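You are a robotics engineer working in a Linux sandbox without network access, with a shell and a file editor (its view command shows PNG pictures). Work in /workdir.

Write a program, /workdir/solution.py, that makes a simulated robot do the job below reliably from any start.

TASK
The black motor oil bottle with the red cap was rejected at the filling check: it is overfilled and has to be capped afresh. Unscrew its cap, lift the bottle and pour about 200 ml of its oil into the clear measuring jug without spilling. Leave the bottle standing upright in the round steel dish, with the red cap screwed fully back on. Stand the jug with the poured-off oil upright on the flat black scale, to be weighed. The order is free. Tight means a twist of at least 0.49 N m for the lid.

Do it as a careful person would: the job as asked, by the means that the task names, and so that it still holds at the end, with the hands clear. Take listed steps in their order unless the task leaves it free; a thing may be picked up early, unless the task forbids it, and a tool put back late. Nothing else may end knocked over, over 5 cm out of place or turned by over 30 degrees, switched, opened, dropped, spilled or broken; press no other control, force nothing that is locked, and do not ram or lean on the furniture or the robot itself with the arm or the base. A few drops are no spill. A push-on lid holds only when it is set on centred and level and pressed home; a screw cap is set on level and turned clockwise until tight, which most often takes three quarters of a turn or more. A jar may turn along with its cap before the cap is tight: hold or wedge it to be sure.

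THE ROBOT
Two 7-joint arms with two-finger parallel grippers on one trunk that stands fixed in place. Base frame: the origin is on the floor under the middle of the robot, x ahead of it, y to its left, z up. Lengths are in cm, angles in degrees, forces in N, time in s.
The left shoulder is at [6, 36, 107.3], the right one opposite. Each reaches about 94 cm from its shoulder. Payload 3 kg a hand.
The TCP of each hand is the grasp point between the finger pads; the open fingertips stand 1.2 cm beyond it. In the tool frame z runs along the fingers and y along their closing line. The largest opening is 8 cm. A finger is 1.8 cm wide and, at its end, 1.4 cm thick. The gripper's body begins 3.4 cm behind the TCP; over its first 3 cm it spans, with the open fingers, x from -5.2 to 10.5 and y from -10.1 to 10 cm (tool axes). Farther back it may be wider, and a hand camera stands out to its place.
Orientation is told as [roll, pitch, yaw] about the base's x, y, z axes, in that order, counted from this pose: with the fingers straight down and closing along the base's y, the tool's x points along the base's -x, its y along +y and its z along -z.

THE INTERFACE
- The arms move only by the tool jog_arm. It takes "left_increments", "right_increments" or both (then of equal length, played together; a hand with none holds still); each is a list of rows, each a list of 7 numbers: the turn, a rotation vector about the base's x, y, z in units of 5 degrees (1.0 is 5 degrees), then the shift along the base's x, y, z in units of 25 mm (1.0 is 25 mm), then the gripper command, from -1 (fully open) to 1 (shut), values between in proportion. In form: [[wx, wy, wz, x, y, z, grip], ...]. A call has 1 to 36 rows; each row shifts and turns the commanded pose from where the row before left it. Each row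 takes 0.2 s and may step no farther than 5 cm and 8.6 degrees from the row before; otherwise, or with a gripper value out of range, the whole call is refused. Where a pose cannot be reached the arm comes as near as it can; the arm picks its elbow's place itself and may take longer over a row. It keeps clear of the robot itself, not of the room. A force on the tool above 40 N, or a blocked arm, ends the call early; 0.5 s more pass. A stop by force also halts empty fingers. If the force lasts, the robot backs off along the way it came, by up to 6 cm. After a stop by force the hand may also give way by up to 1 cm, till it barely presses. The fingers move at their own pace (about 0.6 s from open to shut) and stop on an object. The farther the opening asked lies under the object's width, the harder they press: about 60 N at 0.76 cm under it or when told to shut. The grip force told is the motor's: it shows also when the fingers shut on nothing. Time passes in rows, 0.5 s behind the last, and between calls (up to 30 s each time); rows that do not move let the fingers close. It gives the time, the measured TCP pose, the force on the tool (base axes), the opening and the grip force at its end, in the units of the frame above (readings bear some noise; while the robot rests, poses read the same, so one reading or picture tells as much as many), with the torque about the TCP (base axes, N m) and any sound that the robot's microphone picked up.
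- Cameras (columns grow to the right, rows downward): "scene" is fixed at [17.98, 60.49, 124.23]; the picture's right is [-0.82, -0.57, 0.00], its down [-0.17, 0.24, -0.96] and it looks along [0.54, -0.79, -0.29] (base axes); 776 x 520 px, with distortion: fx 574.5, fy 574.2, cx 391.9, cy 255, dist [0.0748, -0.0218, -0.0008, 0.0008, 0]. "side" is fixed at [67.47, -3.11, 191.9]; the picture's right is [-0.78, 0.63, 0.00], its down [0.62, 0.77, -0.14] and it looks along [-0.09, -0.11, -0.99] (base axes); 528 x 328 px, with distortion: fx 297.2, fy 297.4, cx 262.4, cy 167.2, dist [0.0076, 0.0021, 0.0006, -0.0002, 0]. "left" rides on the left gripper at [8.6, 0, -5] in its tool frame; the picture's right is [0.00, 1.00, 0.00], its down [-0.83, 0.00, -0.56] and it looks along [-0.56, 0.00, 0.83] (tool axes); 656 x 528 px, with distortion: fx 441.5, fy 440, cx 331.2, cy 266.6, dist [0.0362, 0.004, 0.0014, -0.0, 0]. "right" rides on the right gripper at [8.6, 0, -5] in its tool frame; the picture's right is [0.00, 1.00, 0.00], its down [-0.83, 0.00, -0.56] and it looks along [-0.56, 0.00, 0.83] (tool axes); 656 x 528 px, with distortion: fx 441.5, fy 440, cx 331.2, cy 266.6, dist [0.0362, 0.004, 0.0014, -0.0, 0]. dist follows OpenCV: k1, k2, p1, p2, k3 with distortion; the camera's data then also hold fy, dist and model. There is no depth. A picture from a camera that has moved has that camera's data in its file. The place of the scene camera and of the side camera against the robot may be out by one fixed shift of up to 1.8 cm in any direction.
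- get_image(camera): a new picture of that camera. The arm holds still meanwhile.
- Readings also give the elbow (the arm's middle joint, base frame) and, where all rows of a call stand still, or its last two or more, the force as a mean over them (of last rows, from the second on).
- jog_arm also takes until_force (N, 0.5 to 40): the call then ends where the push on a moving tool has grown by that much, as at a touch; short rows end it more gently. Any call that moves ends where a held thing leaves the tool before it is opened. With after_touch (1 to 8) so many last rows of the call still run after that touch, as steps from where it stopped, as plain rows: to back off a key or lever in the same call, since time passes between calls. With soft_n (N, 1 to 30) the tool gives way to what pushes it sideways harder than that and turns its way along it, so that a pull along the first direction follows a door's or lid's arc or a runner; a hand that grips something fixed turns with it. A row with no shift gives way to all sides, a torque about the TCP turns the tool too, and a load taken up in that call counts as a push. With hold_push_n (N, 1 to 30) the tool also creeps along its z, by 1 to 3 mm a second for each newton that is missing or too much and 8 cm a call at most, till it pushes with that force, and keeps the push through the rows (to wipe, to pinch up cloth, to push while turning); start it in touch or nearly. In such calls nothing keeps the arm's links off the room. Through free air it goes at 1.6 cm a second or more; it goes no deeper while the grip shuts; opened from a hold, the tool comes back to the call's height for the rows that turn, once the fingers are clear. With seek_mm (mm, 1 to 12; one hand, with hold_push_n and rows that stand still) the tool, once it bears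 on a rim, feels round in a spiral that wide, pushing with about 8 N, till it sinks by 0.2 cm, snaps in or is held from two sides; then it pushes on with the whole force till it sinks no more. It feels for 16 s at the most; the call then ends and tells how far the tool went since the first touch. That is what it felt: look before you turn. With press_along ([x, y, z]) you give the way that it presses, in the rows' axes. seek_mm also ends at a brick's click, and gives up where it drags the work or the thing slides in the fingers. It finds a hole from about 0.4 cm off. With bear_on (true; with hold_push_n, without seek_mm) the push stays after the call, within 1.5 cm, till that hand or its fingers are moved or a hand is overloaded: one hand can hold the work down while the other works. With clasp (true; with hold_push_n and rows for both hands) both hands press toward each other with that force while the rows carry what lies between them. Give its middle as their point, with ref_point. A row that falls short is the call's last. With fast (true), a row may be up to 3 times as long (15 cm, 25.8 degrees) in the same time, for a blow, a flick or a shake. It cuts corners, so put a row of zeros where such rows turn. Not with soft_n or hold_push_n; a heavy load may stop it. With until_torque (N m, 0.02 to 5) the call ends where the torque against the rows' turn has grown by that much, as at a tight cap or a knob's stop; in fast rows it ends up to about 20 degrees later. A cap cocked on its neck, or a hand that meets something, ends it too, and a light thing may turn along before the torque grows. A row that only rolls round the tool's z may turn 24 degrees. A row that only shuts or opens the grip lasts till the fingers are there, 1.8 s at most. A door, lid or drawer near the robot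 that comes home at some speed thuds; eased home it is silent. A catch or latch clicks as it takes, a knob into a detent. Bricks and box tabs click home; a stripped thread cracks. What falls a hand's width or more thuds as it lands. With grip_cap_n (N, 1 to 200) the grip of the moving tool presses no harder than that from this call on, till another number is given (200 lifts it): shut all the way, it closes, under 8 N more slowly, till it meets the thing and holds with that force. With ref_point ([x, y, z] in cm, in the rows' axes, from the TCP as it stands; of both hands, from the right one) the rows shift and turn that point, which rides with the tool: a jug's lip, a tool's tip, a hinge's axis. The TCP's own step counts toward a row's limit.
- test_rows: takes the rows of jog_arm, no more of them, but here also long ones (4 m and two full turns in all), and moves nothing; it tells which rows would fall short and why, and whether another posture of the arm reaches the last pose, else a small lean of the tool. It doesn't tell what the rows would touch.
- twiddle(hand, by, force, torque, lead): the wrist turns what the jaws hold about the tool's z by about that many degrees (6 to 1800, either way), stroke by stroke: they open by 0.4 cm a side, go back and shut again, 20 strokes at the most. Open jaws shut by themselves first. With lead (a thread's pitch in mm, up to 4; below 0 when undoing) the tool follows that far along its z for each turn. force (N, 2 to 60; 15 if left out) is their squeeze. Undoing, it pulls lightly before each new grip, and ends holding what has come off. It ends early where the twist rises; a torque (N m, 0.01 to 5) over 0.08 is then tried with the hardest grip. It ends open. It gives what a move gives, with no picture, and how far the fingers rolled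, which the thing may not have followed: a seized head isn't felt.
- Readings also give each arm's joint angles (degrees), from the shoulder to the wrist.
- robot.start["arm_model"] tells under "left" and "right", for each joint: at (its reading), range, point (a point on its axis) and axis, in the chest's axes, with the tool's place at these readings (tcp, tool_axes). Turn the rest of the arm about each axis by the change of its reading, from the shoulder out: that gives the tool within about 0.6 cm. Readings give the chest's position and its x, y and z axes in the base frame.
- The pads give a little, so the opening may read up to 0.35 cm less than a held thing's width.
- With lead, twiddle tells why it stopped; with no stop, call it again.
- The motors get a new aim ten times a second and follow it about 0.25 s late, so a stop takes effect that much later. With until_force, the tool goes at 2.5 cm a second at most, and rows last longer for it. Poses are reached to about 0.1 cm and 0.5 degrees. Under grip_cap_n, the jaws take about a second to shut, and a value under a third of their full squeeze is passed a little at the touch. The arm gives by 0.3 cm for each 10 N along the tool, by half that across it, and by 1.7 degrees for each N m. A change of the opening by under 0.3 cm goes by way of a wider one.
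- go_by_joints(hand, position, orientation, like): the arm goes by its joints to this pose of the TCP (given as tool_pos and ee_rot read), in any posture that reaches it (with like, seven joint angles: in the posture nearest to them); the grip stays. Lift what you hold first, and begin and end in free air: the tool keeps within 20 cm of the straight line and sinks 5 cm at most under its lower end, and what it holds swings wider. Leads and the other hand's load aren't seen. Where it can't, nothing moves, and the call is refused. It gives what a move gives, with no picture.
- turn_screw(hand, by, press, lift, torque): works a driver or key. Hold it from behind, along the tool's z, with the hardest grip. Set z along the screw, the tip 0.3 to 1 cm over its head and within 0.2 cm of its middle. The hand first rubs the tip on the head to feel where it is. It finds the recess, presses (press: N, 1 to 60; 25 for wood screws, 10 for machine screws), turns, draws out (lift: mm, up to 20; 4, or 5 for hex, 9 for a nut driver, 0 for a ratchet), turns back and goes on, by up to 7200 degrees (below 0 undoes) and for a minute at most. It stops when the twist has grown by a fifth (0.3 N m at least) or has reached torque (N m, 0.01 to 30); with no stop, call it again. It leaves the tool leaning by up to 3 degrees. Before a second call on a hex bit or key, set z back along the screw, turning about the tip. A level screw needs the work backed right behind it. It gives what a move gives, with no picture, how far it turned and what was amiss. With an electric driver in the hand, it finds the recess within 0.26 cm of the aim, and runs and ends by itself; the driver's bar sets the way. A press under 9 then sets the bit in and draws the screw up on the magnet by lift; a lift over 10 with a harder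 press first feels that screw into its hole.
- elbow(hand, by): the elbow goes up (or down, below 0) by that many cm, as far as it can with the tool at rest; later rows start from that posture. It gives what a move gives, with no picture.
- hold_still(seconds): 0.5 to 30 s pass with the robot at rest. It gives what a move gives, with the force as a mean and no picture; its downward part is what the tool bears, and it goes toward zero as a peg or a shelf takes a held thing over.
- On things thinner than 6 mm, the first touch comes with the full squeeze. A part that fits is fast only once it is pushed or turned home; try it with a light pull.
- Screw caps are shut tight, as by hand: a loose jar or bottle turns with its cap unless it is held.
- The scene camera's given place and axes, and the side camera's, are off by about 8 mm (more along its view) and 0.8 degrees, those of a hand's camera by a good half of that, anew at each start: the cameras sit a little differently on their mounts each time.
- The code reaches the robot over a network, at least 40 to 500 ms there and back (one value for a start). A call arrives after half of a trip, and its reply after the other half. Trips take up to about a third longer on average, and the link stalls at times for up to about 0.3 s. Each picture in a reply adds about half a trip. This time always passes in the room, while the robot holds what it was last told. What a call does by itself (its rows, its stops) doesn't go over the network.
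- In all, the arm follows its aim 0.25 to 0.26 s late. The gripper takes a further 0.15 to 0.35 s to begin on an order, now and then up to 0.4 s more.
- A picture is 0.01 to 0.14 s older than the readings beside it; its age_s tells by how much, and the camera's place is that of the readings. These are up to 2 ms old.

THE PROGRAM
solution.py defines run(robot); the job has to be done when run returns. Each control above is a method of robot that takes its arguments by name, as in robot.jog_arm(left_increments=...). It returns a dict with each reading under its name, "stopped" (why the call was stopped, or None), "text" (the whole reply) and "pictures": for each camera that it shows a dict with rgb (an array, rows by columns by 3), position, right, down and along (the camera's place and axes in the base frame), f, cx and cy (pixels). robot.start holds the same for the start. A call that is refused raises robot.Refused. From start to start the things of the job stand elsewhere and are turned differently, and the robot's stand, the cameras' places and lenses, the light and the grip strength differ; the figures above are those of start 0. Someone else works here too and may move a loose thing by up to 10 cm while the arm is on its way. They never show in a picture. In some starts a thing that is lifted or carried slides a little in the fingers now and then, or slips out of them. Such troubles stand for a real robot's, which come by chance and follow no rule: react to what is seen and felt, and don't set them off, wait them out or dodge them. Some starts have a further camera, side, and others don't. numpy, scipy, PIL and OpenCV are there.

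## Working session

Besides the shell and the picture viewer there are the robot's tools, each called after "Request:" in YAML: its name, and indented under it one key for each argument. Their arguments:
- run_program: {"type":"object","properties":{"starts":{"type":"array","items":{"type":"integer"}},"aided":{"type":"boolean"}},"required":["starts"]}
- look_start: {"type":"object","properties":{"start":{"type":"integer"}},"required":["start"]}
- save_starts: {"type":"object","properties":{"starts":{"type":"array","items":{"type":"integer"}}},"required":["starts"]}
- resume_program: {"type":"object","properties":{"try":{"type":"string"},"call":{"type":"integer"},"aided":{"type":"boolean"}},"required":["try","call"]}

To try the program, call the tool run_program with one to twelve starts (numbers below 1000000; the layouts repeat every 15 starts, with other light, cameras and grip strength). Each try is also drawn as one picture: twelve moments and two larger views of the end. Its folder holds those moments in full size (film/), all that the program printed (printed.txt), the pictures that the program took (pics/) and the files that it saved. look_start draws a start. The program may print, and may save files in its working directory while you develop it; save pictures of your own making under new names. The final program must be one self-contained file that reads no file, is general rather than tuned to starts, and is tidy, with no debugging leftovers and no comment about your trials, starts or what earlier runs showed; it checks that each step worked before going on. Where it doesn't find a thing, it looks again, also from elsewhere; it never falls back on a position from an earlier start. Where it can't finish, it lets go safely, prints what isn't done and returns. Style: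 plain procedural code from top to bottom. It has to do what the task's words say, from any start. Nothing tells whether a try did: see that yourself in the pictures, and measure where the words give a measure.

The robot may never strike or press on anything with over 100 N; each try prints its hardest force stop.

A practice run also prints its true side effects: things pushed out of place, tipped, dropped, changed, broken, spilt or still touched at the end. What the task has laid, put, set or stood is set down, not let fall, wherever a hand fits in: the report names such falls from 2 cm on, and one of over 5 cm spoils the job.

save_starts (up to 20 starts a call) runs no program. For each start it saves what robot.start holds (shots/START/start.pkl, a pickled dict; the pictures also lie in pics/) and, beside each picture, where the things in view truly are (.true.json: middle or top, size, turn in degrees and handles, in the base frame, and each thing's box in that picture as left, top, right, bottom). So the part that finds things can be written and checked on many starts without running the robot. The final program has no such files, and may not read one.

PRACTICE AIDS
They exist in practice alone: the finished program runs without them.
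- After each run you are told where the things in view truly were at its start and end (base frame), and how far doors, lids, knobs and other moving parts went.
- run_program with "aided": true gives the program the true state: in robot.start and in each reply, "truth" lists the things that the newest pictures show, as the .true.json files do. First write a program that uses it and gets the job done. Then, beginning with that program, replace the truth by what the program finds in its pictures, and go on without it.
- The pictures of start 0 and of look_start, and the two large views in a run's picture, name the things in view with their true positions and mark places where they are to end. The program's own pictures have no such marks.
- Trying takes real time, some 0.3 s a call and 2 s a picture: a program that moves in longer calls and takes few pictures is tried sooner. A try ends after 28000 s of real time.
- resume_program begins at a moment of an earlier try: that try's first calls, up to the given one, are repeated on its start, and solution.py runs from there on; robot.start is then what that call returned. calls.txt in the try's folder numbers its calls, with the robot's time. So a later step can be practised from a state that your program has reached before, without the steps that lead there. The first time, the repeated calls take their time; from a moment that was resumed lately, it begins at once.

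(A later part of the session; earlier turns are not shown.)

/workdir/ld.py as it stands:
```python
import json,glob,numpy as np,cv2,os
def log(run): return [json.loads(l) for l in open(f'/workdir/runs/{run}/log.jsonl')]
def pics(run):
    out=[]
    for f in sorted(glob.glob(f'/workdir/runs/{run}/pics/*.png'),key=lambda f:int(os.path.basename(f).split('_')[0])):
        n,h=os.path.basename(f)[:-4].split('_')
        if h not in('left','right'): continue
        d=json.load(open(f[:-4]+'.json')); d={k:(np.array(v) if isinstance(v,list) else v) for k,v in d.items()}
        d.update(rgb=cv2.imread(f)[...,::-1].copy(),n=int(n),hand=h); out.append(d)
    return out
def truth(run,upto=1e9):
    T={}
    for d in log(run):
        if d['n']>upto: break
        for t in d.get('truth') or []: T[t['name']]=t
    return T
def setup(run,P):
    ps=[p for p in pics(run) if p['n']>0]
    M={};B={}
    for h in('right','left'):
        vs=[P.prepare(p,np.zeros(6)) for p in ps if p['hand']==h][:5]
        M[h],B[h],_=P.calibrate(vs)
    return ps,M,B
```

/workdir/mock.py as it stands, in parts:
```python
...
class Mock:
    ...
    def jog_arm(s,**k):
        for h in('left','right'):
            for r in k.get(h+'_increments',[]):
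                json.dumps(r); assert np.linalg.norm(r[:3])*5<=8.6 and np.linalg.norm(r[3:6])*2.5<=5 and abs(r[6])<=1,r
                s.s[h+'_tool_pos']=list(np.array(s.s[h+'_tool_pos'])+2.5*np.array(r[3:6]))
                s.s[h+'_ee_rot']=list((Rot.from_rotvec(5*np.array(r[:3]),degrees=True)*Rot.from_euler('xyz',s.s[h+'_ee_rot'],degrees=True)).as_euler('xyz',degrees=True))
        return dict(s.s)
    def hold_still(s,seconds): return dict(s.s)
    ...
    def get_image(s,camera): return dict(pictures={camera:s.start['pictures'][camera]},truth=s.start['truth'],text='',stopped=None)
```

Request:
run_program:
  starts: [32,33,34,36,37,39]
  aided: true

```text
start 32: the program ran to its end; ended at 448 s after 277 calls; force stops 0; side effects: oil bottle tipped; picture: runs/012_start32/film.png
truly, at the start (base frame, cm): motor oil bottle middle [72.0, 5.0, 92.9], turned 0.0 degrees; measuring jug middle [70.3, -33.1, 87.2], turned 121.0 degrees; parts dish top [64.7, 30.2, 81.4], turned -154.0 degrees; parts scale pan top [71.8, 5.0, 81.8], turned -90.0 degrees; lid middle [72.0, 5.0, 103.3], turned 0.0 degrees; steel parts dish middle [64.7, 30.2, 82.1], turned -154.0 degrees; parts scale middle [70.0, 5.0, 80.9], turned -90.0 degrees; crankshaft middle [81.4, -67.8, 106.3], turned to 0.0 degrees (shut 0.0, open 360.0)
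truly, at the end (base frame, cm): motor oil bottle middle [55.9, 29.4, 5.8], turned 73.0 degrees; measuring jug middle [70.3, -33.1, 87.2], turned 121.0 degrees; parts dish top [63.2, 30.8, 81.4], turned -148.0 degrees; parts scale pan top [71.8, 5.0, 81.8], turned -90.0 degrees; steel parts dish middle [63.2, 30.8, 82.1], turned -148.0 degrees
truly, parts that move: crankshaft turns from 0 (shut) to 360 (open) degrees: 0 at the start, 0 to 0 on the way, 0 at the end; engine spark plug turns from 0 (shut) to 360 (open) degrees: 0 at the start, 0 to 0 on the way, 0 at the end; parts scale tare button slides from 0 (shut) to 2 (open) mm: -0 at the start, -0 to -0 on the way, -0 at the end; battery pack latch turns from 0 (shut) to 14 (open) degrees: -0 at the start, -0 to -0 on the way, -0 at the end
Trying to stand the bottle in the dish: the bottle is not to be seen standing.
Trying to stand the bottle in the dish: the bottle is not to be seen standing.
Trying to stand the bottle in the dish: the bottle is not to be seen standing.
Trying to stand the bottle in the dish: the bottle is not to be seen standing.
Not done: stand the bottle in the dish, stand the jug on the scale.
CLOCK 1061 447.6

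start 33: the program ran to its end; ended at 350 s after 193 calls; force stops 0; side effects: none; picture: runs/012_start33/film.png
truly, at the start (base frame, cm): motor oil bottle middle [72.0, 5.0, 92.9], turned 0.0 degrees; measuring jug middle [73.1, -17.8, 87.2], turned -63.0 degrees; parts dish top [64.8, 34.4, 81.4], turned -119.0 degrees; parts scale pan top [71.8, 5.0, 81.8], turned -90.0 degrees; lid middle [72.0, 5.0, 103.3], turned 0.0 degrees; steel parts dish middle [64.8, 34.4, 82.1], turned -119.0 degrees; parts scale middle [70.0, 5.0, 80.9], turned -90.0 degrees
truly, at the end (base frame, cm): motor oil bottle middle [64.7, 34.5, 92.5], turned 1.0 degrees; measuring jug middle [72.8, 4.0, 89.0], turned -33.0 degrees; parts dish top [64.8, 34.4, 81.4], turned -119.0 degrees; parts scale pan top [71.8, 5.0, 81.8], turned -90.0 degrees; lid middle [64.7, 34.5, 103.0], turned 179.0 degrees; steel parts dish middle [64.8, 34.4, 82.1], turned -119.0 degrees
truly, parts that move: crankshaft turns from 0 (shut) to 360 (open) degrees: 0 at the start, 0 to 0 on the way, 0 at the end; parts scale tare button slides from 0 (shut) to 2 (open) mm: -0 at the start, -0 to -0 on the way, -0 at the end; battery pack latch turns from 0 (shut) to 14 (open) degrees: -0 at the start, -0 to -0 on the way, -0 at the end
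Done: about -18 ml poured.
CLOCK 893 349.9

start 34: the program ran to its end; ended at 487 s after 261 calls; force stops 1, the hardest at 40 N; side effects: none; picture: runs/012_start34/film.png
truly, at the start (base frame, cm): motor oil bottle middle [77.0, 0.0, 92.9], turned 0.0 degrees; measuring jug middle [72.0, -21.2, 87.2], turned -102.0 degrees; parts dish top [74.9, 31.8, 81.4], turned 172.0 degrees; parts scale pan top [76.8, 0.0, 81.8], turned -90.0 degrees; lid middle [77.0, 0.0, 103.3], turned 0.0 degrees
truly, at the end (base frame, cm): motor oil bottle middle [75.2, 31.6, 92.5], turned 1.0 degrees; measuring jug middle [77.5, -1.2, 89.0], turned -55.0 degrees; parts dish top [74.9, 31.8, 81.4], turned 172.0 degrees; parts scale pan top [76.8, 0.0, 81.8], turned -90.0 degrees; lid middle [75.2, 31.6, 103.0], turned -2.0 degrees; steel parts dish middle [74.9, 31.8, 82.1], turned 172.0 degrees
truly, parts that move: parts scale tare button slides from 0 (shut) to 2 (open) mm: -0 at the start, -0 to -0 on the way, -0 at the end; battery pack latch turns from 0 (shut) to 14 (open) degrees: -0 at the start, -0 to -0 on the way, -0 at the end
Trying to stand the jug on the scale: the right hand has not gripped the jug.
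Trying to stand the jug on the scale: the jug has not come up with the hand.
Trying to stand the jug on the scale: the jug has not come up with the hand.
Done: about -19 ml poured.
CLOCK 1128 487.0

start 36: the program ran to its end; ended at 414 s after 198 calls; force stops 0; side effects: none; picture: runs/012_start36/film.png
truly, at the start (base frame, cm): motor oil bottle middle [77.0, 5.0, 92.9], turned 0.0 degrees; measuring jug middle [72.4, -25.2, 87.2], turned 86.0 degrees; parts dish top [76.9, 24.3, 81.4], turned 90.0 degrees; parts scale pan top [76.8, 5.0, 81.8], turned -90.0 degrees; lid middle [77.0, 5.0, 103.3], turned 0.0 degrees; parts scale tare button middle [66.4, -0.5, 81.9], slid to -0.0 (shut 0.0, open 0.2)
truly, at the end (base frame, cm): motor oil bottle middle [76.9, 24.1, 92.5], turned 1.0 degrees; measuring jug middle [75.4, 5.8, 89.0], turned 146.0 degrees; parts dish top [76.9, 24.3, 81.4], turned 90.0 degrees; parts scale pan top [76.8, 5.0, 81.8], turned -90.0 degrees; lid middle [76.9, 24.0, 103.0], turned -179.0 degrees
truly, parts that move: parts scale tare button slides from 0 (shut) to 2 (open) mm: -0 at the start, -0 to -0 on the way, -0 at the end; battery pack latch turns from 0 (shut) to 14 (open) degrees: -0 at the start, -0 to -0 on the way, -0 at the end
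Done: about -15 ml poured.
CLOCK 991 413.5

start 37: the program ran to its end; ended at 405 s after 220 calls; force stops 0; side effects: none; picture: runs/012_start37/film.png
truly, at the start (base frame, cm): motor oil bottle middle [77.0, 0.0, 92.9], turned 0.0 degrees; measuring jug middle [74.7, -49.5, 87.2], turned -124.0 degrees; parts dish top [74.3, 20.5, 81.4], turned -109.0 degrees; parts scale pan top [76.8, 0.0, 81.8], turned -90.0 degrees; lid middle [77.0, 0.0, 103.3], turned 0.0 degrees; parts scale tare button middle [66.4, -5.5, 81.9], slid to -0.0 (shut 0.0, open 0.2)
truly, at the end (base frame, cm): motor oil bottle middle [74.0, 20.6, 92.5], turned 0.0 degrees; measuring jug middle [77.1, -1.7, 89.0], turned -76.0 degrees; parts dish top [74.3, 20.5, 81.4], turned -109.0 degrees; parts scale pan top [76.8, 0.0, 81.8], turned -90.0 degrees; lid middle [74.0, 20.6, 103.0], turned 177.0 degrees; steel parts dish middle [74.3, 20.5, 82.1], turned -109.0 degrees
truly, parts that move: parts scale tare button slides from 0 (shut) to 2 (open) mm: -0 at the start, -0 to -0 on the way, -0 at the end; crankshaft turns from 0 (shut) to 360 (open) degrees: 0 at the start, 0 to 0 on the way, 0 at the end; battery pack latch turns from 0 (shut) to 14 (open) degrees: -0 at the start, -0 to -0 on the way, -0 at the end; centre stand turns from 85 (shut) to 0 (open) degrees: -0 at the start, -0 to -0 on the way, -0 at the end
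Trying to stand the jug on the scale: the jug has not come up with the hand.
Done: about 27 ml poured.
CLOCK 972 405.3

start 39: the program ran to its end; ended at 490 s after 260 calls; force stops 0; side effects: none; picture: runs/012_start39/film.png
truly, at the start (base frame, cm): motor oil bottle middle [67.0, 5.0, 92.9], turned 0.0 degrees; measuring jug middle [60.5, -43.6, 87.2], turned -11.0 degrees; parts dish top [64.0, 32.2, 81.4], turned -88.0 degrees; parts scale pan top [66.8, 5.0, 81.8], turned -90.0 degrees; lid middle [67.0, 5.0, 103.3], turned 0.0 degrees; crankshaft middle [76.4, -67.8, 106.3], turned to 0.0 degrees (shut 0.0, open 360.0)
truly, at the end (base frame, cm): motor oil bottle middle [64.1, 32.1, 92.5], turned -1.0 degrees; measuring jug middle [59.7, -44.8, 87.2], turned -22.0 degrees; parts dish top [64.0, 32.2, 81.4], turned -88.0 degrees; parts scale pan top [66.8, 5.0, 81.8], turned -90.0 degrees; lid middle [64.1, 32.1, 103.0], turned 177.0 degrees; steel parts dish middle [64.0, 32.2, 82.1], turned -88.0 degrees
truly, parts that move: crankshaft turns from 0 (shut) to 360 (open) degrees: 0 at the start, 0 to 0 on the way, 0 at the end; battery pack latch turns from 0 (shut) to 14 (open) degrees: -0 at the start, -0 to -0 on the way, -0 at the end; parts scale tare button slides from 0 (shut) to 2 (open) mm: -0 at the start, -0 to -0 on the way, -0 at the end; engine spark plug turns from 0 (shut) to 360 (open) degrees: 0 at the start, 0 to 0 on the way, 0 at the end; centre stand turns from 85 (shut) to 0 (open) degrees: -0 at the start, -0 to -0 on the way, -0 at the end
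Trying to stand the jug on the scale: the jug has not come up with the hand.
Trying to stand the jug on the scale: the jug has not come up with the hand.
Trying to stand the jug on the scale: the jug has not come up with the hand.
Trying to stand the jug on the scale: the jug has not come up with the hand.
Not done: stand the jug on the scale.
CLOCK 1081 489.5
```

```bash
cd /workdir; sed -n '/touch/,$p' runs/012_start32/notes.txt | cut -c1-190 | head -40; echo; sed -n '/dish down/,$p' runs/012_start34/notes.txt | cut -c1-170 | head -40
```

```text
t231 touch  [-0.03  0.02  0.4 ] 
t248 seek  [-0.54  0.27  0.47] 
   [118 t255] stop jog_arm stopped in row 31 (left hand): the torque grew by the amount asked; the commanded pose is now the measured one
t265 tight  [238.3   -0.54   0.3    0.15  14.     0.7    0.68   0.74] 
      [133 t269] true lid right [11.48 -0.06  2.87] yaw 178.0 tilt 0 
      [135 t272] true motor oil bottle world [71.3  4.9 92.9] yaw 0.0 tilt 0 
      [135 t272] true lid world [ 71.3   4.9 103.4] yaw 178.0 tilt 0 
t287 find dish [64.6  30.28 80.27  0.  ] [0.81]
t293 find_bottle cap [71.32  4.95 82.02 -0.59] [0.98 0.9 ]
t293 bottle bottle [71.32  4.95 82.02 -1.35] [0.49 0.33]
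t298 has_moved 0.62 cap [71.27  4.79 82.02 -1.35] [0.62]
      [155 t303] true motor oil bottle left [-0.19 -0.05 10.69] yaw 0.0 tilt 0 
      [155 t303] true lid left [-0.05 -0.05  0.29] yaw 178.0 tilt 0 
t311 has_moved 0.30 dish [64.74 30.37 80.27  0.  ] [0.3]
   [162 t316] stop jog_arm stopped in row 18 (left hand): the force on the tool changed by as much as was asked; the commanded pose now lies on the row's line, as far along as t
t316 dish down  [-0.03] 
      [163 t318] MOVED motor oil bottle left [-0.09  1.03 10.44] yaw -1.0 tilt 5 [ 0.1   1.07 -0.25]
      [163 t318] MOVED lid left [-0.14  1.98  0.14] yaw 178.0 tilt 5 [-0.08  2.03 -0.15]
      [164 t319] true motor oil bottle world [54.1 30.4 90.4] yaw -2.0 tilt 74 
      [164 t319] true lid world [44.2 30.8 93.3] yaw 173.0 tilt 74 
      [164 t319] MOVED steel parts dish world [64.3 30.2 82.8] yaw -154.0 tilt 11 [-0.4  0.   0.7]
   [165] SOUND None ['heard: thud, thud']
      [165 t321] MOVED motor oil bottle world [55.9 29.3  5.8] yaw 79.0 tilt 90 [  1.8  -1.1 -84.6]
      [165 t321] MOVED steel parts dish world [63.2 30.8 82.1] yaw -148.0 tilt 0 [-1.1  0.6 -0.7]
t325 find_bottle cap [77.82 30.84 81.54 -1.35] [0.07 0.03]
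t331 find_bottle cap [74.23 30.81 82.91 -1.35] [0.04 0.07]
t338 find_bottle cap [65.61 23.25 81.96 -1.35] [0.07 0.04]
t345 find_bottle cap [71.29 49.72 81.22 -1.35] [0.12 0.  ]
t345 TROUBLE the bottle is not to be seen standing  [] 
t351 find dish [63.09 30.85 80.27  0.  ] [0.73]
t358 find_bottle cap [64.27 25.54 81.17 -1.35] [0.08 0.02]
t364 find_bottle cap [73.54 31.28 83.5  -1.35] [0.05 0.07]
t371 find_bottle cap [65.52 23.15 82.11 -1.35] [0.06 0.04]
t378 find_bottle cap [70.3  49.36 82.26 -1.35] [0.13 0.01]
t378 TROUBLE the bottle is not to be seen standing  [] 
t384 find dish [63.11 30.86 80.27  0.  ] [0.8]
t391 find_bottle cap [77.98 30.87 81.38 -1.35] [0.07 0.03]
t397 find_bottle cap [76.01 30.65 81.28 -1.35] [0.05 0.04]
t404 find_bottle cap [65.79 24.62 81.51 -1.35] [0.1  0.01]
t411 find_bottle cap [71.1  49.8  81.26 -1.35] [0.12 0.01]

t338 dish down  [-0.02] 
      [168 t342] true motor oil bottle world [75.2 31.6 92.5] yaw 1.0 tilt 0 
      [168 t342] true lid world [ 75.2  31.6 103. ] yaw -2.0 tilt 0 
t347 find_bottle cap [75.2  31.55 81.59 -0.9 ] [0.98 0.91]
t347 bottle bottle [75.2  31.55 81.59  1.88] [0.53 0.29]
t352 find jug [ 72.27 -20.05  80.21 259.61] [0.79]
t356 find jug [ 72.26 -20.11  80.21 258.19] [0.73]
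      [182 t359] MOVED measuring jug world [ 74.3 -25.4  87.2] yaw -103.0 tilt 0 [ 2.3 -4.2  0. ]
      [183 t360] MOVED measuring jug world [ 76.7 -29.7  87.2] yaw -102.0 tilt 0 [ 2.4 -4.3  0. ]
t361 has_moved 0.04 jug [ 76.64 -28.21  80.21 143.23] [0.17]
t366 TROUBLE the right hand has not gripped the jug  [] 
t377 find jug [ 76.95 -28.48  80.21 255.6 ] [0.76]
t381 find jug [ 76.96 -28.5   80.21 257.87] [0.84]
t386 has_moved 0.38 jug [ 76.9  -28.49  80.21  15.21] [0.44]
      [204 t392] MOVED measuring jug world [ 76.4 -30.   87.3] yaw -107.0 tilt 1 [-0.3 -0.3  0.1]
      [205 t393] true measuring jug right [ 1.59 -5.58  6.38] yaw -107.0 tilt 1 
t394 TROUBLE the jug has not come up with the hand  [] 
   [210 t402] stop jog_arm stopped in row 19 (right hand): the force on the tool changed by as much as was asked; the commanded pose now lies on the row's line, as far al
      [212 t404] true measuring jug world [ 76.5 -30.   87.2] yaw -107.0 tilt 0 
t412 find jug [ 76.93 -28.82  80.21 254.16] [0.88]
t416 find jug [ 76.86 -28.84  80.21 252.95] [0.84]
t421 has_moved 0.38 jug [ 76.83 -28.81  80.21  15.04] [0.43]
      [227 t428] true measuring jug right [ 1.64 -5.52  6.52] yaw -110.0 tilt 1 
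t429 TROUBLE the jug has not come up with the hand  [] 
   [232 t436] stop jog_arm stopped in row 20 (right hand): the force on the tool changed by as much as was asked; the commanded pose now lies on the row's line, as far al
      [234 t439] true measuring jug world [ 76.3 -30.3  87.2] yaw -110.0 tilt 0 
t446 find jug [ 76.85 -29.18  80.21 251.18] [0.87]
t450 find jug [ 76.8  -29.21  80.21 250.01] [0.82]
t455 has_moved 0.39 jug [ 76.66 -29.15  80.21 219.54] [0.42]
      [249 t462] true measuring jug right [ 1.23 -5.47  6.36] yaw -110.0 tilt 0 
t473 has_moved 0.56 scale [74.91 -0.47 80.11 -0.11] [0.56]
   [256 t476] stop jog_arm stopped in row 11 (right hand): the force on the tool changed by as much as was asked; the commanded pose now lies on the row's line, as far al
t476 jug down  [0.07] 
      [258 t479] true measuring jug world [77.5 -1.2 89. ] yaw -55.0 tilt 0 
```

```bash
cd /workdir; for s in 32 33 34 36 37 39; do echo == $s; grep -E "touch|seek|tight|down|stand |SHORT" runs/012_start$s/notes.txt | grep -v " stop " | cut -c1-130; done
```

```text
== 32
t194 stand  [-0.02] 
t231 touch  [-0.03  0.02  0.4 ] 
t248 seek  [-0.54  0.27  0.47] 
t265 tight  [238.3   -0.54   0.3    0.15  14.     0.7    0.68   0.74] 
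t316 dish down  [-0.03] 
== 33
t189 stand  [1.61] 
t224 touch  [ 0.13 -0.05  1.88] 
t230 seek  [0.06 0.11 0.35] 
t244 tight  [237.8    0.07   0.04   0.06  11.     0.61   0.69   0.71] 
t297 dish down  [0.04] 
t339 jug down  [0.] 
== 34
   [32] SHORT ['left hand out of reach, approached as far as the arm can: row 12 (row 12: the arm is stretched; short by 0.7 cm an
t86 stand  [-0.04] 
t217 stand  [-0.08] 
t253 touch  [-0.03  0.04  0.32] 
t270 seek  [-0.28  0.55  0.37] 
t285 tight  [237.    -0.14   0.62   0.03  12.     0.66   0.71   0.73] 
t338 dish down  [-0.02] 
t476 jug down  [0.07] 
== 36
t96 stand  [-0.31] 
t219 stand  [0.84] 
t261 touch  [0.04 0.03 0.29] 
t279 seek  [0.08 0.45 0.33] 
t295 tight  [237.4    0.14   0.56   0.05  11.     0.64   0.7    0.71] 
t351 dish down  [-0.08] 
t402 jug down  [0.2] 
== 37
   [32] SHORT ['left hand out of reach, approached as far as the arm can: row 12 (row 12: the arm is stretched; short by 0.8 cm an
t83 stand  [0.01] 
t201 stand  [0.39] 
t235 touch  [-0.03  0.08  1.77] 
t253 seek  [-0.45  0.6   0.27] 
t266 tight  [238.5   -0.42   0.51  -0.03  10.     0.69   0.7    0.72] 
t315 dish down  [-0.01] 
t395 jug down  [0.27] 
== 39
t203 stand  [-0.1] 
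t242 touch  [0.02 0.07 0.28] 
t259 seek  [-0.15  0.35  0.3 ] 
t275 tight  [240.4   -0.1    0.36  -0.02  12.     0.58   0.72   0.73] 
t330 dish down  [0.04] 
```

```bash
cd /workdir; python - <<'E'
import ld,numpy as np
for run,a,b in (('012_start32',155,166),('012_start33',160,166)):
  for d in ld.log(run):
    if a<=d['n']<=b and 'time_s' in d:
        T={t['name']:t for t in d.get('truth') or []}
        print(d['n'],d['call'][:4],d['time_s'],d['left_tool_pos'],d['left_ee_rot'],'F',d['left_contact_force'],'M',d['left_moment'],d['left_opening'],d['left_grasp_force'],T.get('motor oil bottle',{}).get('centre'),T.get('lid',{}).get('centre'),d['extra'][:1])
E
ls runs/012_start32/film; grep -n "" runs/012_start32/calls.txt | sed -n '186,196p' | cut -c1-200
```

```text
155 jog_ 302.7 [71.35, 5.05, 105.09] [0.0, 0.2, -91.3] F [-0.4, 1.1, -7.1] M [-0.01, 0.0, 0.01] 3.87 63.2 [71.3, 4.9, 94.4] [71.3, 5.0, 104.8] []
156 hold 304.3 [71.33, 5.05, 105.02] [-0.1, 0.2, -91.3] F [0.5, -0.1, -8.6] M [0.02, 0.0, -0.02] 3.87 63.0 [71.2, 4.9, 94.4] [71.3, 4.9, 104.8] []
157 jog_ 305.4 [71.37, 5.07, 107.43] [0.3, 0.2, -91.3] F [0.6, -0.2, -8.8] M [0.01, -0.01, 0.02] 3.86 62.9 [71.3, 5.0, 96.8] [71.4, 5.0, 107.2] []
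158 jog_ 309.7 [64.27, 30.17, 107.46] [-0.1, 0.2, -91.3] F [-0.8, 0.1, -8.0] M [-0.01, 0.0, -0.01] 3.86 63.4 [64.1, 30.1, 96.8] [64.3, 30.1, 107.2] []
159 hold 310.8 [64.31, 30.17, 107.51] [-0.1, 0.2, -91.3] F [-0.2, -0.2, -8.3] M [0.0, -0.03, 0.0] 3.86 62.8 [64.2, 30.1, 96.9] [64.3, 30.1, 107.3] []
161 jog_ 311.9 [64.6, 30.36, 106.26] [0.5, 0.1, -91.3] F [0.1, -0.1, -7.3] M [0.01, -0.01, 0.01] 3.86 63.5 [64.6, 30.3, 95.6] [64.6, 30.3, 106.0] []
162 jog_ 316.1 [64.76, 30.31, 103.22] [0.4, 0.1, -91.3] F [0.8, 0.2, -8.4] M [0.0, 0.03, -0.01] 3.86 62.7 [64.7, 30.2, 92.6] [64.8, 30.2, 103.0] []
163 jog_ 318.0 [64.72, 30.28, 103.33] [0.3, 0.2, -91.3] F [-1.5, 0.2, 2.6] M [0.02, -0.12, 0.0] 7.98 0.0 [65.8, 30.2, 92.9] [66.7, 30.1, 103.2] []
164 jog_ 319.4 [64.68, 30.22, 110.31] [0.1, 0.2, -91.3] F [0.4, -1.0, 0.0] M [0.03, -0.01, 0.01] 7.99 0.0 [54.1, 30.4, 90.4] [44.2, 30.8, 93.3] []
165 jog_ 320.8 [62.89, 38.47, 119.26] [0.4, 0.0, -79.7] F [-0.1, -0.1, 0.1] M [0.0, 0.02, 0.03] 7.99 0.0 [55.9, 29.3, 5.8] None ['heard: thud, thud']
166 hold 321.9 [62.9, 38.47, 119.26] [0.3, 0.1, -79.8] F [-0.2, 0.1, -0.7] M [0.01, -0.01, -0.01] 7.99 0.0 [55.9, 29.4, 5.8] None []
160 jog_ 298.1 [64.57, 34.4, 103.09] [0.0, 0.4, -88.1] F [0.1, 0.9, 0.1] M [0.03, 0.02, 0.02] 8.01 0.0 [64.7, 34.5, 92.5] [64.7, 34.5, 103.0] []
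161 jog_ 299.5 [64.58, 34.33, 109.98] [0.0, 0.4, -88.1] F [1.0, 0.2, 0.1] M [0.0, 0.0, 0.0] 8.01 0.1 [64.7, 34.5, 92.5] [64.7, 34.5, 103.0] []
162 jog_ 300.9 [63.18, 43.02, 119.19] [0.1, -0.1, -79.9] F [-0.4, -0.7, 0.3] M [0.02, 0.01, -0.03] 8.01 0.1 [64.7, 34.5, 92.5] [64.7, 34.5, 103.0] []
163 hold 302.0 [63.17, 43.01, 119.16] [0.1, 0.0, -80.0] F [0.6, -0.4, -0.2] M [0.0, -0.05, 0.0] 8.01 0.0 [64.7, 34.5, 92.5] [64.7, 34.5, 103.0] []
165 jog_ 304.0 [57.91, 40.18, 119.16] [-0.1, 0.2, -39.9] F [0.4, 0.5, 0.1] M [-0.04, 0.01, -0.01] 8.01 0.1 [64.7, 34.5, 92.5] [64.7, 34.5, 103.0] []
166 hold 305.1 [57.92, 40.16, 119.13] [-0.2, 0.2, -40.1] F [0.8, 0.2, 0.2] M [-0.01, -0.05, 0.0] 8.01 0.1 [64.7, 34.5, 92.5] [64.7, 34.5, 103.0] []
00_0s.png
01_28s.png
02_54s.png
03_80s.png
04_127s.png
05_152s.png
06_181s.png
07_217s.png
08_262s.png
09_327s.png
10_383s.png
11_448s.png
186:186 343.5 s jog_arm
187:187 344.6 s hold_still
188:188 344.7 s get_image
189:189 347.7 s jog_arm
190:190 348.5 s jog_arm
191:191 349.9 s jog_arm
192:192 351.0 s hold_still
193:193 351.1 s get_image
194:194 353.5 s jog_arm
195:195 354.6 s hold_still
196:196 354.8 s get_image
```

View /workdir/runs/012_start32/film.png

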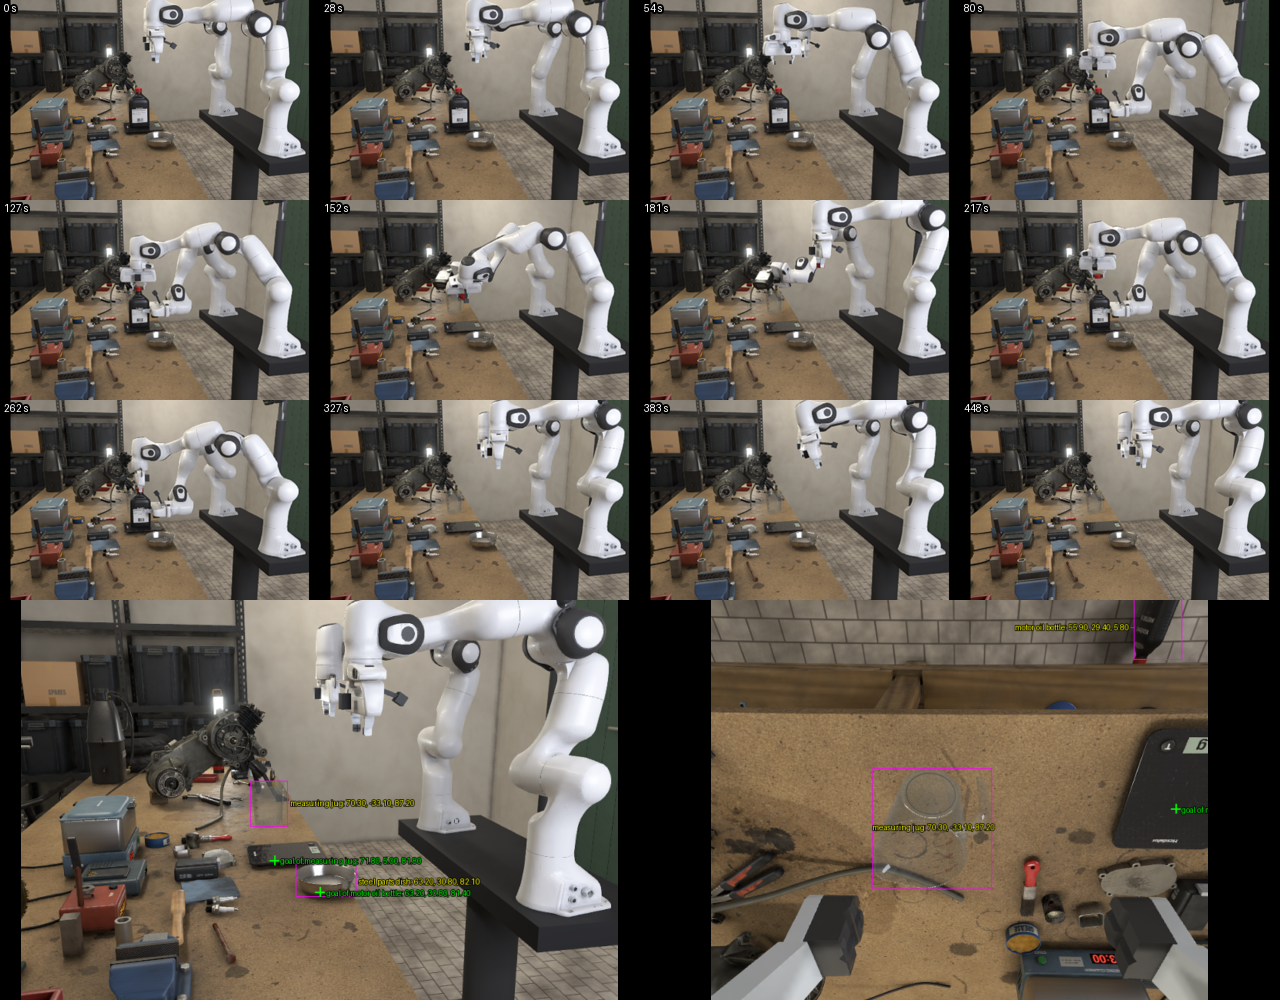

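```bash
cd /workdir; sed -n '161,164p' runs/012_start32/calls.txt; python - <<'E'
import ld,numpy as np
for s in (33,37,32):
  L=ld.log(f'012_start{s}')
  k=[d['n'] for d in L if 'seek_mm' in d['args']][0]
  for d in L[k-2:k+2]+L[k+12:k+17:2]:
        T={t['name']:t for t in d.get('truth') or []}
        b=T.get('motor oil bottle',{});l=T.get('lid',{})
        print(s,d['n'],d['time_s'],d['left_tool_pos'],'F',d['left_contact_force'],d['left_opening'],'b',b.get('centre'),b.get('tilt'),'lid',l.get('centre'),l.get('tilt'),(d['stopped'] or '')[:110] if d['n']==k else '', d['extra'] if d['n']==k else '')
E
cat > solution.py <<'E'
import numpy as np
def run(robot):
    def show(tag,r):
        T={t['name']:t for t in r.get('truth') or []}
        print(tag,r['left_tool_pos'],r.get('left_mean force'),r['left_moment'],r['left_opening'],T.get('lid',{}).get('centre'),T.get('lid',{}).get('tilt'))
    def row(o,w=0,d=(0,0,0),n=1): return robot.jog_arm(left_increments=[[0,0,w/5,*[x/2.5 for x in d],1-o/4]]*n)
    show('s',robot.start)
    for o in (4.6,5.5,7):
        row(o); show(o,robot.hold_still(seconds=1))
    robot.get_image(camera='left')
    row(4.4); show('back',robot.hold_still(seconds=1))
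    row(4.4,w=-5,n=2); show('twist',robot.hold_still(seconds=1))
    row(6); show(6,robot.hold_still(seconds=1))
E
```

```text
161 311.9 s jog_arm
162 316.1 s jog_arm
163 318.0 s jog_arm
164 319.4 s jog_arm
33 115 221.4 [71.24, 4.45, 106.93] F [0.0, 0.6, 0.2] 3.83 b [71.2, 4.5, 93.0] 0 lid [71.2, 4.4, 106.7] 1  
33 116 223.9 [71.34, 4.37, 105.42] F [0.2, 0.3, -0.3] 3.83 b [71.2, 4.5, 92.9] 0 lid [71.3, 4.3, 105.2] 1  
33 117 230.4 [71.27, 4.53, 103.89] F [-2.1, -1.6, 0.3] 3.83 b [71.3, 4.5, 93.0] 0 lid [71.3, 4.5, 103.7] 0 stopped in row 5 (left hand): it sank and bears again, or is held from two sides; the commanded pose is now th ['the left tool went since the first touch: [-0.05, 0.15, -1.55]']
33 118 237.2 [71.27, 4.51, 103.58] F [0.6, 0.1, 1.1] 3.83 b [71.3, 4.5, 92.9] 0 lid [71.3, 4.5, 103.4] 0  
33 129 247.3 [71.28, 4.57, 103.57] F [-0.6, -0.5, 0.7] 8.0 b [71.2, 4.6, 93.0] 0 lid [71.2, 4.6, 103.4] 0  
33 131 250.0 [71.31, 4.51, 110.62] F [0.9, 0.1, -0.1] 8.0 b [71.3, 4.5, 92.9] 0 lid [71.3, 4.5, 103.4] 0  
33 133 252.6 [71.33, 4.49, 110.61] F [0.0, 0.3, 0.5] 8.0 b [71.3, 4.5, 92.9] 0 lid [71.3, 4.5, 103.4] 0  
37 120 231.7 [71.71, 2.3, 107.2] F [0.2, 0.6, 0.3] 3.8 b [71.8, 2.3, 92.9] 0 lid [71.7, 2.3, 106.9] 0  
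37 121 234.7 [71.74, 2.36, 105.46] F [-0.5, -0.7, -0.4] 3.8 b [71.8, 2.3, 92.9] 0 lid [71.7, 2.3, 105.2] 0  
37 122 252.8 [71.32, 2.88, 103.96] F [5.8, -7.1, 7.1] 3.8 b [71.4, 2.7, 93.0] 1 lid [71.3, 2.8, 103.7] 1  ['the left tool went since the first touch: [-0.43, 0.51, 0.05]']
37 123 259.6 [71.31, 2.86, 103.65] F [0.1, -0.2, 0.2] 3.8 b [71.4, 2.8, 93.0] 1 lid [71.3, 2.9, 103.4] 1  
37 134 270.1 [71.31, 2.96, 110.58] F [0.9, -0.8, 0.1] 7.99 b [71.4, 2.7, 92.9] 0 lid [71.4, 2.7, 103.4] 0  
37 136 272.7 [71.32, 2.97, 110.58] F [0.0, -0.5, 0.6] 7.99 b [71.4, 2.7, 92.9] 0 lid [71.4, 2.7, 103.4] 0  
37 138 276.6 [71.31, 2.97, 110.61] F [-0.2, -0.3, 0.0] 7.99 b [71.4, 2.7, 92.9] 0 lid [71.4, 2.7, 103.4] 0  
32 115 226.6 [71.65, 4.79, 107.13] F [0.4, 0.4, 0.4] 3.83 b [71.6, 4.7, 92.9] 0 lid [71.6, 4.8, 106.7] 0  
32 116 230.7 [71.62, 4.73, 104.09] F [-0.7, -1.9, 1.4] 3.83 b [71.6, 4.7, 93.0] 0 lid [71.6, 4.7, 103.7] 0  
32 117 247.9 [71.11, 4.98, 104.16] F [9.3, -3.4, 8.5] 3.83 b [71.3, 4.9, 93.0] 1 lid [71.1, 5.0, 103.7] 1  ['the left tool went since the first touch: [-0.51, 0.28, 0.05]']
32 118 254.7 [71.12, 5.06, 103.84] F [0.2, -0.2, 1.8] 3.83 b [71.2, 5.0, 93.0] 0 lid [71.1, 5.1, 103.4] 0  
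32 129 264.0 [71.15, 5.02, 103.84] F [1.3, -0.3, -0.5] 3.84 b [71.2, 4.9, 93.0] 1 lid [71.1, 5.0, 103.4] 1  
32 131 265.9 [71.1, 5.06, 103.84] F [2.9, 1.1, 0.8] 3.84 b [71.2, 5.0, 93.0] 1 lid [71.1, 5.1, 103.4] 1  
32 133 269.0 [71.07, 5.08, 110.94] F [-0.6, -0.2, -0.3] 8.01 b [71.2, 5.0, 93.0] 0 lid [71.2, 5.0, 103.4] 0  
```

Request:
resume_program:
  try: "012_start32"
  call: 162
  aided: true

```text
start 32: the program ran to its end; ended at 333 s after 13 calls; force stops 0; side effects: none; picture: runs/013_start32/film.png
truly, at the start (base frame, cm): motor oil bottle middle [72.0, 5.0, 92.9], turned 0.0 degrees; measuring jug middle [70.3, -33.1, 87.2], turned 121.0 degrees; parts dish top [64.7, 30.2, 81.4], turned -154.0 degrees; parts scale pan top [71.8, 5.0, 81.8], turned -90.0 degrees; lid middle [72.0, 5.0, 103.3], turned 0.0 degrees; steel parts dish middle [64.7, 30.2, 82.1], turned -154.0 degrees; parts scale middle [70.0, 5.0, 80.9], turned -90.0 degrees; crankshaft middle [81.4, -67.8, 106.3], turned to 0.0 degrees (shut 0.0, open 360.0)
truly, at the end (base frame, cm): motor oil bottle middle [64.9, 30.2, 92.5], turned -1.0 degrees; measuring jug middle [70.3, -33.1, 87.2], turned 121.0 degrees; parts dish top [64.7, 30.2, 81.4], turned -154.0 degrees; parts scale pan top [71.8, 5.0, 81.8], turned -90.0 degrees; lid middle [64.9, 30.2, 103.0], turned 178.0 degrees; steel parts dish middle [64.7, 30.2, 82.1], turned -154.0 degrees; new spark plug middle [89.0, 34.7, 81.0], turned -82.0 degrees; parts scale middle [70.0, 5.0, 80.9], turned -90.0 degrees; used spark plug middle [89.0, 39.9, 81.0], turned -102.0 degrees; battery pack latch middle [89.5, 15.0, 83.1], turned to -0.0 degrees (shut 0.0, open 14.0); blue rag middle [91.6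, 25.8, 80.3], its own corners [[84.4, 31.4, 80.3], [86.4, 18.6, 80.3], [99.0, 20.2, 80.5], [97.1, 33.0, 80.4]], 100% lying open; parts scale tare button middle [61.4, -0.5, 81.9], slid to -0.0 (shut 0.0, open 0.2); battery pack middle [95.0, 15.0, 82.2], turned -90.0 degrees; wire brush middle [98.0, 45.0, 82.0], turned -87.0 degrees; long engine bolt middle [88.9, 54.0, 80.8], turned -80.0 degrees; gearbox cover middle [89.7, 3.9, 80.7], turned -86.0 degrees
truly, parts that move: crankshaft turns from 0 (shut) to 360 (open) degrees: 0 at the start, 0 to 0 on the way, 0 at the end; engine spark plug turns from 0 (shut) to 360 (open) degrees: 0 at the start, 0 to 0 on the way, 0 at the end; parts scale tare button slides from 0 (shut) to 2 (open) mm: -0 at the start, -0 to -0 on the way, -0 at the end; battery pack latch turns from 0 (shut) to 14 (open) degrees: -0 at the start, -0 to -0 on the way, -0 at the end
s [64.76, 30.31, 103.23] None [0.0, -0.03, 0.03] 3.9 [64.8, 30.2, 103.0] 0
4.6 [64.73, 30.28, 103.2] [0.02, -0.02, 0.01] [0.02, 0.0, -0.02] 4.59 [64.9, 30.2, 103.0] 0
5.5 [64.73, 30.28, 103.2] [0.22, 0.24, -0.1] [0.02, -0.02, -0.01] 5.46 [64.9, 30.2, 103.0] 0
7 [64.73, 30.28, 103.2] [0.26, 0.18, 0.03] [0.05, 0.05, 0.03] 6.96 [64.9, 30.2, 103.0] 0
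back [64.73, 30.28, 103.19] [0.03, 0.42, -0.05] [0.01, -0.02, -0.01] 4.37 [64.9, 30.2, 103.0] 0
twist [64.68, 30.27, 103.32] [0.54, -0.35, -0.13] [0.0, 0.04, 0.0] 4.38 [64.9, 30.2, 103.0] 0
6 [64.6, 30.3, 103.3] [0.0, 0.03, -0.17] [-0.01, -0.01, -0.02] 6.02 [64.9, 30.2, 103.0] 0
```

```bash
cd /workdir; cat > solution.py <<'E'
import numpy as np
def run(robot):
    def show(tag,r):
        T={t['name']:t for t in r.get('truth') or []}
        print(tag,r['time_s'],r['left_tool_pos'],r.get('left_mean force') or r['left_contact_force'],r['left_moment'],r['left_opening'],T.get('lid',{}).get('centre'),T.get('lid',{}).get('tilt'))
    def row(o,w=0,d=(0,0,0),n=1): return robot.jog_arm(left_increments=[[0,0,w/5,*[x/2.5 for x in d],1-o/4]]*n)
    show('s',robot.start)
    show('open',row(8)); show(8,robot.hold_still(seconds=1)); show(8,robot.hold_still(seconds=2))
    robot.get_image(camera='left')
    row(4.4); show('back',robot.hold_still(seconds=1))
    row(4.4,w=-5,n=2); show('twist',robot.hold_still(seconds=1))
    row(6); show(6,robot.hold_still(seconds=1))
E
```

```text
(no output)
```

Request:
resume_program:
  try: "012_start32"
  call: 162
  aided: true

```text
start 32: the program ran to its end; ended at 331 s after 10 calls; force stops 0; side effects: none; picture: runs/014_start32/film.png
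truly, at the start (base frame, cm): motor oil bottle middle [72.0, 5.0, 92.9], turned 0.0 degrees; measuring jug middle [70.3, -33.1, 87.2], turned 121.0 degrees; parts dish top [64.7, 30.2, 81.4], turned -154.0 degrees; parts scale pan top [71.8, 5.0, 81.8], turned -90.0 degrees; lid middle [72.0, 5.0, 103.3], turned 0.0 degrees; steel parts dish middle [64.7, 30.2, 82.1], turned -154.0 degrees; parts scale middle [70.0, 5.0, 80.9], turned -90.0 degrees; crankshaft middle [81.4, -67.8, 106.3], turned to 0.0 degrees (shut 0.0, open 360.0)
truly, at the end (base frame, cm): motor oil bottle middle [64.8, 30.2, 92.5], turned -1.0 degrees; measuring jug middle [70.3, -33.1, 87.2], turned 121.0 degrees; parts dish top [64.7, 30.2, 81.4], turned -154.0 degrees; parts scale pan top [71.8, 5.0, 81.8], turned -90.0 degrees; lid middle [64.8, 30.2, 103.0], turned 178.0 degrees; steel parts dish middle [64.7, 30.2, 82.1], turned -154.0 degrees; new spark plug middle [89.0, 34.7, 81.0], turned -82.0 degrees; parts scale middle [70.0, 5.0, 80.9], turned -90.0 degrees; used spark plug middle [89.0, 39.9, 81.0], turned -102.0 degrees; battery pack latch middle [89.5, 15.0, 83.1], turned to -0.0 degrees (shut 0.0, open 14.0); blue rag middle [91.6, 25.8, 80.3], its own corners [[84.4, 31.4, 80.3], [86.4, 18.6, 80.3], [99.0, 20.2, 80.5], [97.1, 33.0, 80.4]], 100% lying open; parts scale tare button middle [61.4, -0.5, 81.9], slid to -0.0 (shut 0.0, open 0.2); battery pack middle [95.0, 15.0, 82.2], turned -90.0 degrees; wire brush middle [98.0, 45.0, 82.0], turned -87.0 degrees; long engine bolt middle [88.9, 54.0, 80.8], turned -80.0 degrees; gearbox cover middle [89.7, 3.9, 80.7], turned -86.0 degrees
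truly, parts that move: crankshaft turns from 0 (shut) to 360 (open) degrees: 0 at the start, 0 to 0 on the way, 0 at the end; battery pack latch turns from 0 (shut) to 14 (open) degrees: -0 at the start, -0 to -0 on the way, -0 at the end; parts scale tare button slides from 0 (shut) to 2 (open) mm: -0 at the start, -0 to -0 on the way, -0 at the end
s 316.1 [64.76, 30.31, 103.23] [-0.7, 0.1, -7.9] [0.0, -0.03, 0.03] 3.9 [64.8, 30.2, 103.0] 0
open 318.0 [64.72, 30.27, 103.3] [-0.79, -0.14, 0.02] [-0.06, -0.1, 0.01] 7.99 [66.7, 30.1, 103.2] 5
8 319.6 [64.71, 30.27, 103.3] [-1.23, -0.01, 2.42] [0.01, -0.08, 0.0] 7.99 [66.7, 30.1, 103.2] 5
8 322.2 [64.71, 30.27, 103.29] [-1.35, -0.08, 2.5] [-0.04, -0.12, -0.03] 7.99 [66.7, 30.1, 103.2] 5
back 325.2 [64.69, 30.28, 103.19] [0.0, 0.05, -0.21] [0.03, -0.02, -0.01] 4.39 [64.8, 30.2, 103.0] 0
twist 327.8 [64.68, 30.14, 103.18] [-0.08, 0.11, -0.07] [0.01, -0.01, 0.01] 4.39 [64.8, 30.2, 103.0] 0
6 330.6 [64.68, 30.14, 103.18] [-0.26, -0.1, -0.11] [0.01, 0.0, 0.0] 5.99 [64.8, 30.2, 103.0] 0
```

```bash
cd /workdir
grep -h -E "MOVED|SOUND" runs/012_start{33,36,37,39}/notes.txt | cut -c1-150; grep -E "has_moved|sight" runs/012_start{33,36,37,39}/notes.txt | awk '{print $2,$3,$4,$NF}' | tr '\n' ';'
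```

```text
      [67 t138] MOVED motor oil bottle right [ 0.74 -0.03  3.28] yaw 1.0 tilt 3 [-0.31 -0.01  0.18]
      [89 t184] MOVED motor oil bottle right [-0.02  0.01  3.55] yaw 0.0 tilt 10 [-0.76  0.04  0.27]
      [92 t191] MOVED motor oil bottle right [-0.6   0.04  2.44] yaw 0.0 tilt 0 [-0.59  0.03 -1.11]
      [73 t166] MOVED motor oil bottle right [0.65 0.08 3.18] yaw -22.0 tilt 55 [-0.46  0.02  0.32]
      [93 t207] MOVED motor oil bottle right [0.32 0.01 3.41] yaw -19.0 tilt 55 [-0.33 -0.07  0.23]
      [97 t221] MOVED motor oil bottle right [-0.15  0.02  2.43] yaw 0.0 tilt 0 [-0.47  0.   -0.98]
      [134 t298] MOVED lid left [ 0.03 -1.96  0.13] yaw -178.0 tilt 3 [-0.06 -1.98 -0.14]
      [185 t385] MOVED measuring jug world [ 72.3 -24.8  87.3] yaw 90.0 tilt 1 [-0.1  0.4  0.1]
      [189 t395] MOVED measuring jug right [-1.53 -4.49  6.66] yaw 146.0 tilt 1 [-0.11  0.05  0.44]
      [95 t197] MOVED motor oil bottle right [0.5  0.05 3.08] yaw 0.0 tilt 3 [-0.37  0.07  0.13]
      [97 t202] MOVED motor oil bottle right [0.37 0.01 2.75] yaw 0.0 tilt 0 [-0.13 -0.04 -0.33]
      [184 t344] MOVED measuring jug world [ 74.4 -49.9  87.3] yaw -129.0 tilt 1 [-0.3 -0.4  0.1]
      [211 t388] MOVED measuring jug right [ 1.44 -4.97  6.76] yaw -77.0 tilt 1 [-0.11 -0.03  0.51]
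      [226 t434] MOVED measuring jug world [ 59.9 -44.5  87.3] yaw -19.0 tilt 1 [-0.3 -0.3  0.1]
has_moved 0.92 cap [0.92];has_moved 0.92 cap [0.92];sight cap [71.98 0.92];has_moved 0.53 cap [0.52];has_moved 0.57 jug [0.59];has_moved 0.40 jug [0.4];has_moved 0.95 bottle's [0.95];has_moved 0.95 bottle's [0.95];sight bottle's mouth 0.92];has_moved 0.52 cap [0.5];has_moved 0.42 dish [0.41];has_moved 0.39 jug [0.39];has_moved 0.59 scale [0.59];has_moved 0.91 cap [0.91];has_moved 0.90 cap [0.9];sight cap [73.81 0.88];has_moved 0.65 cap [0.65];has_moved 0.47 jug [0.44];has_moved 0.32 jug [0.32];has_moved 0.92 bottle's [0.92];has_moved 0.92 bottle's [0.92];sight bottle's mouth 0.91];has_moved 0.66 cap [0.64];has_moved 0.31 dish [0.32];has_moved 0.42 jug [0.42];has_moved 0.30 scale [0.3];has_moved 0.89 cap [0.88];has_moved 0.90 cap [0.89];sight cap [71.96 0.94];has_moved 0.61 cap [0.59];has_moved 0.45 jug [0.44];has_moved 0.23 jug [0.23];has_moved 0.96 bottle's [0.95];has_moved 0.96 bottle's [0.96];sight bottle's mouth 0.91];has_moved 0.60 cap [0.59];has_moved 0.29 dish [0.29];has_moved 0.39 jug [0.43];has_moved 0.34 jug [0.41];has_moved 0.41 scale [0.41];has_moved 0.91 cap [0.9];has_moved 0.91 cap [0.9];sight cap [66.98 0.88];has_moved 0.62 cap [0.62];has_moved 0.38 jug [0.41];has_moved 0.29 jug [0.29];has_moved 0.95 bottle's [0.94];has_moved 0.95 bottle's [0.95];sight bottle's mouth ];has_moved 0.62 cap [0.61];has_moved 0.36 dish [0.36];has_moved 0.49 jug [0.51];has_moved 0.53 jug [0.52];has_moved 0.51 jug [0.52];has_moved 0.51 jug [0.51];
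```

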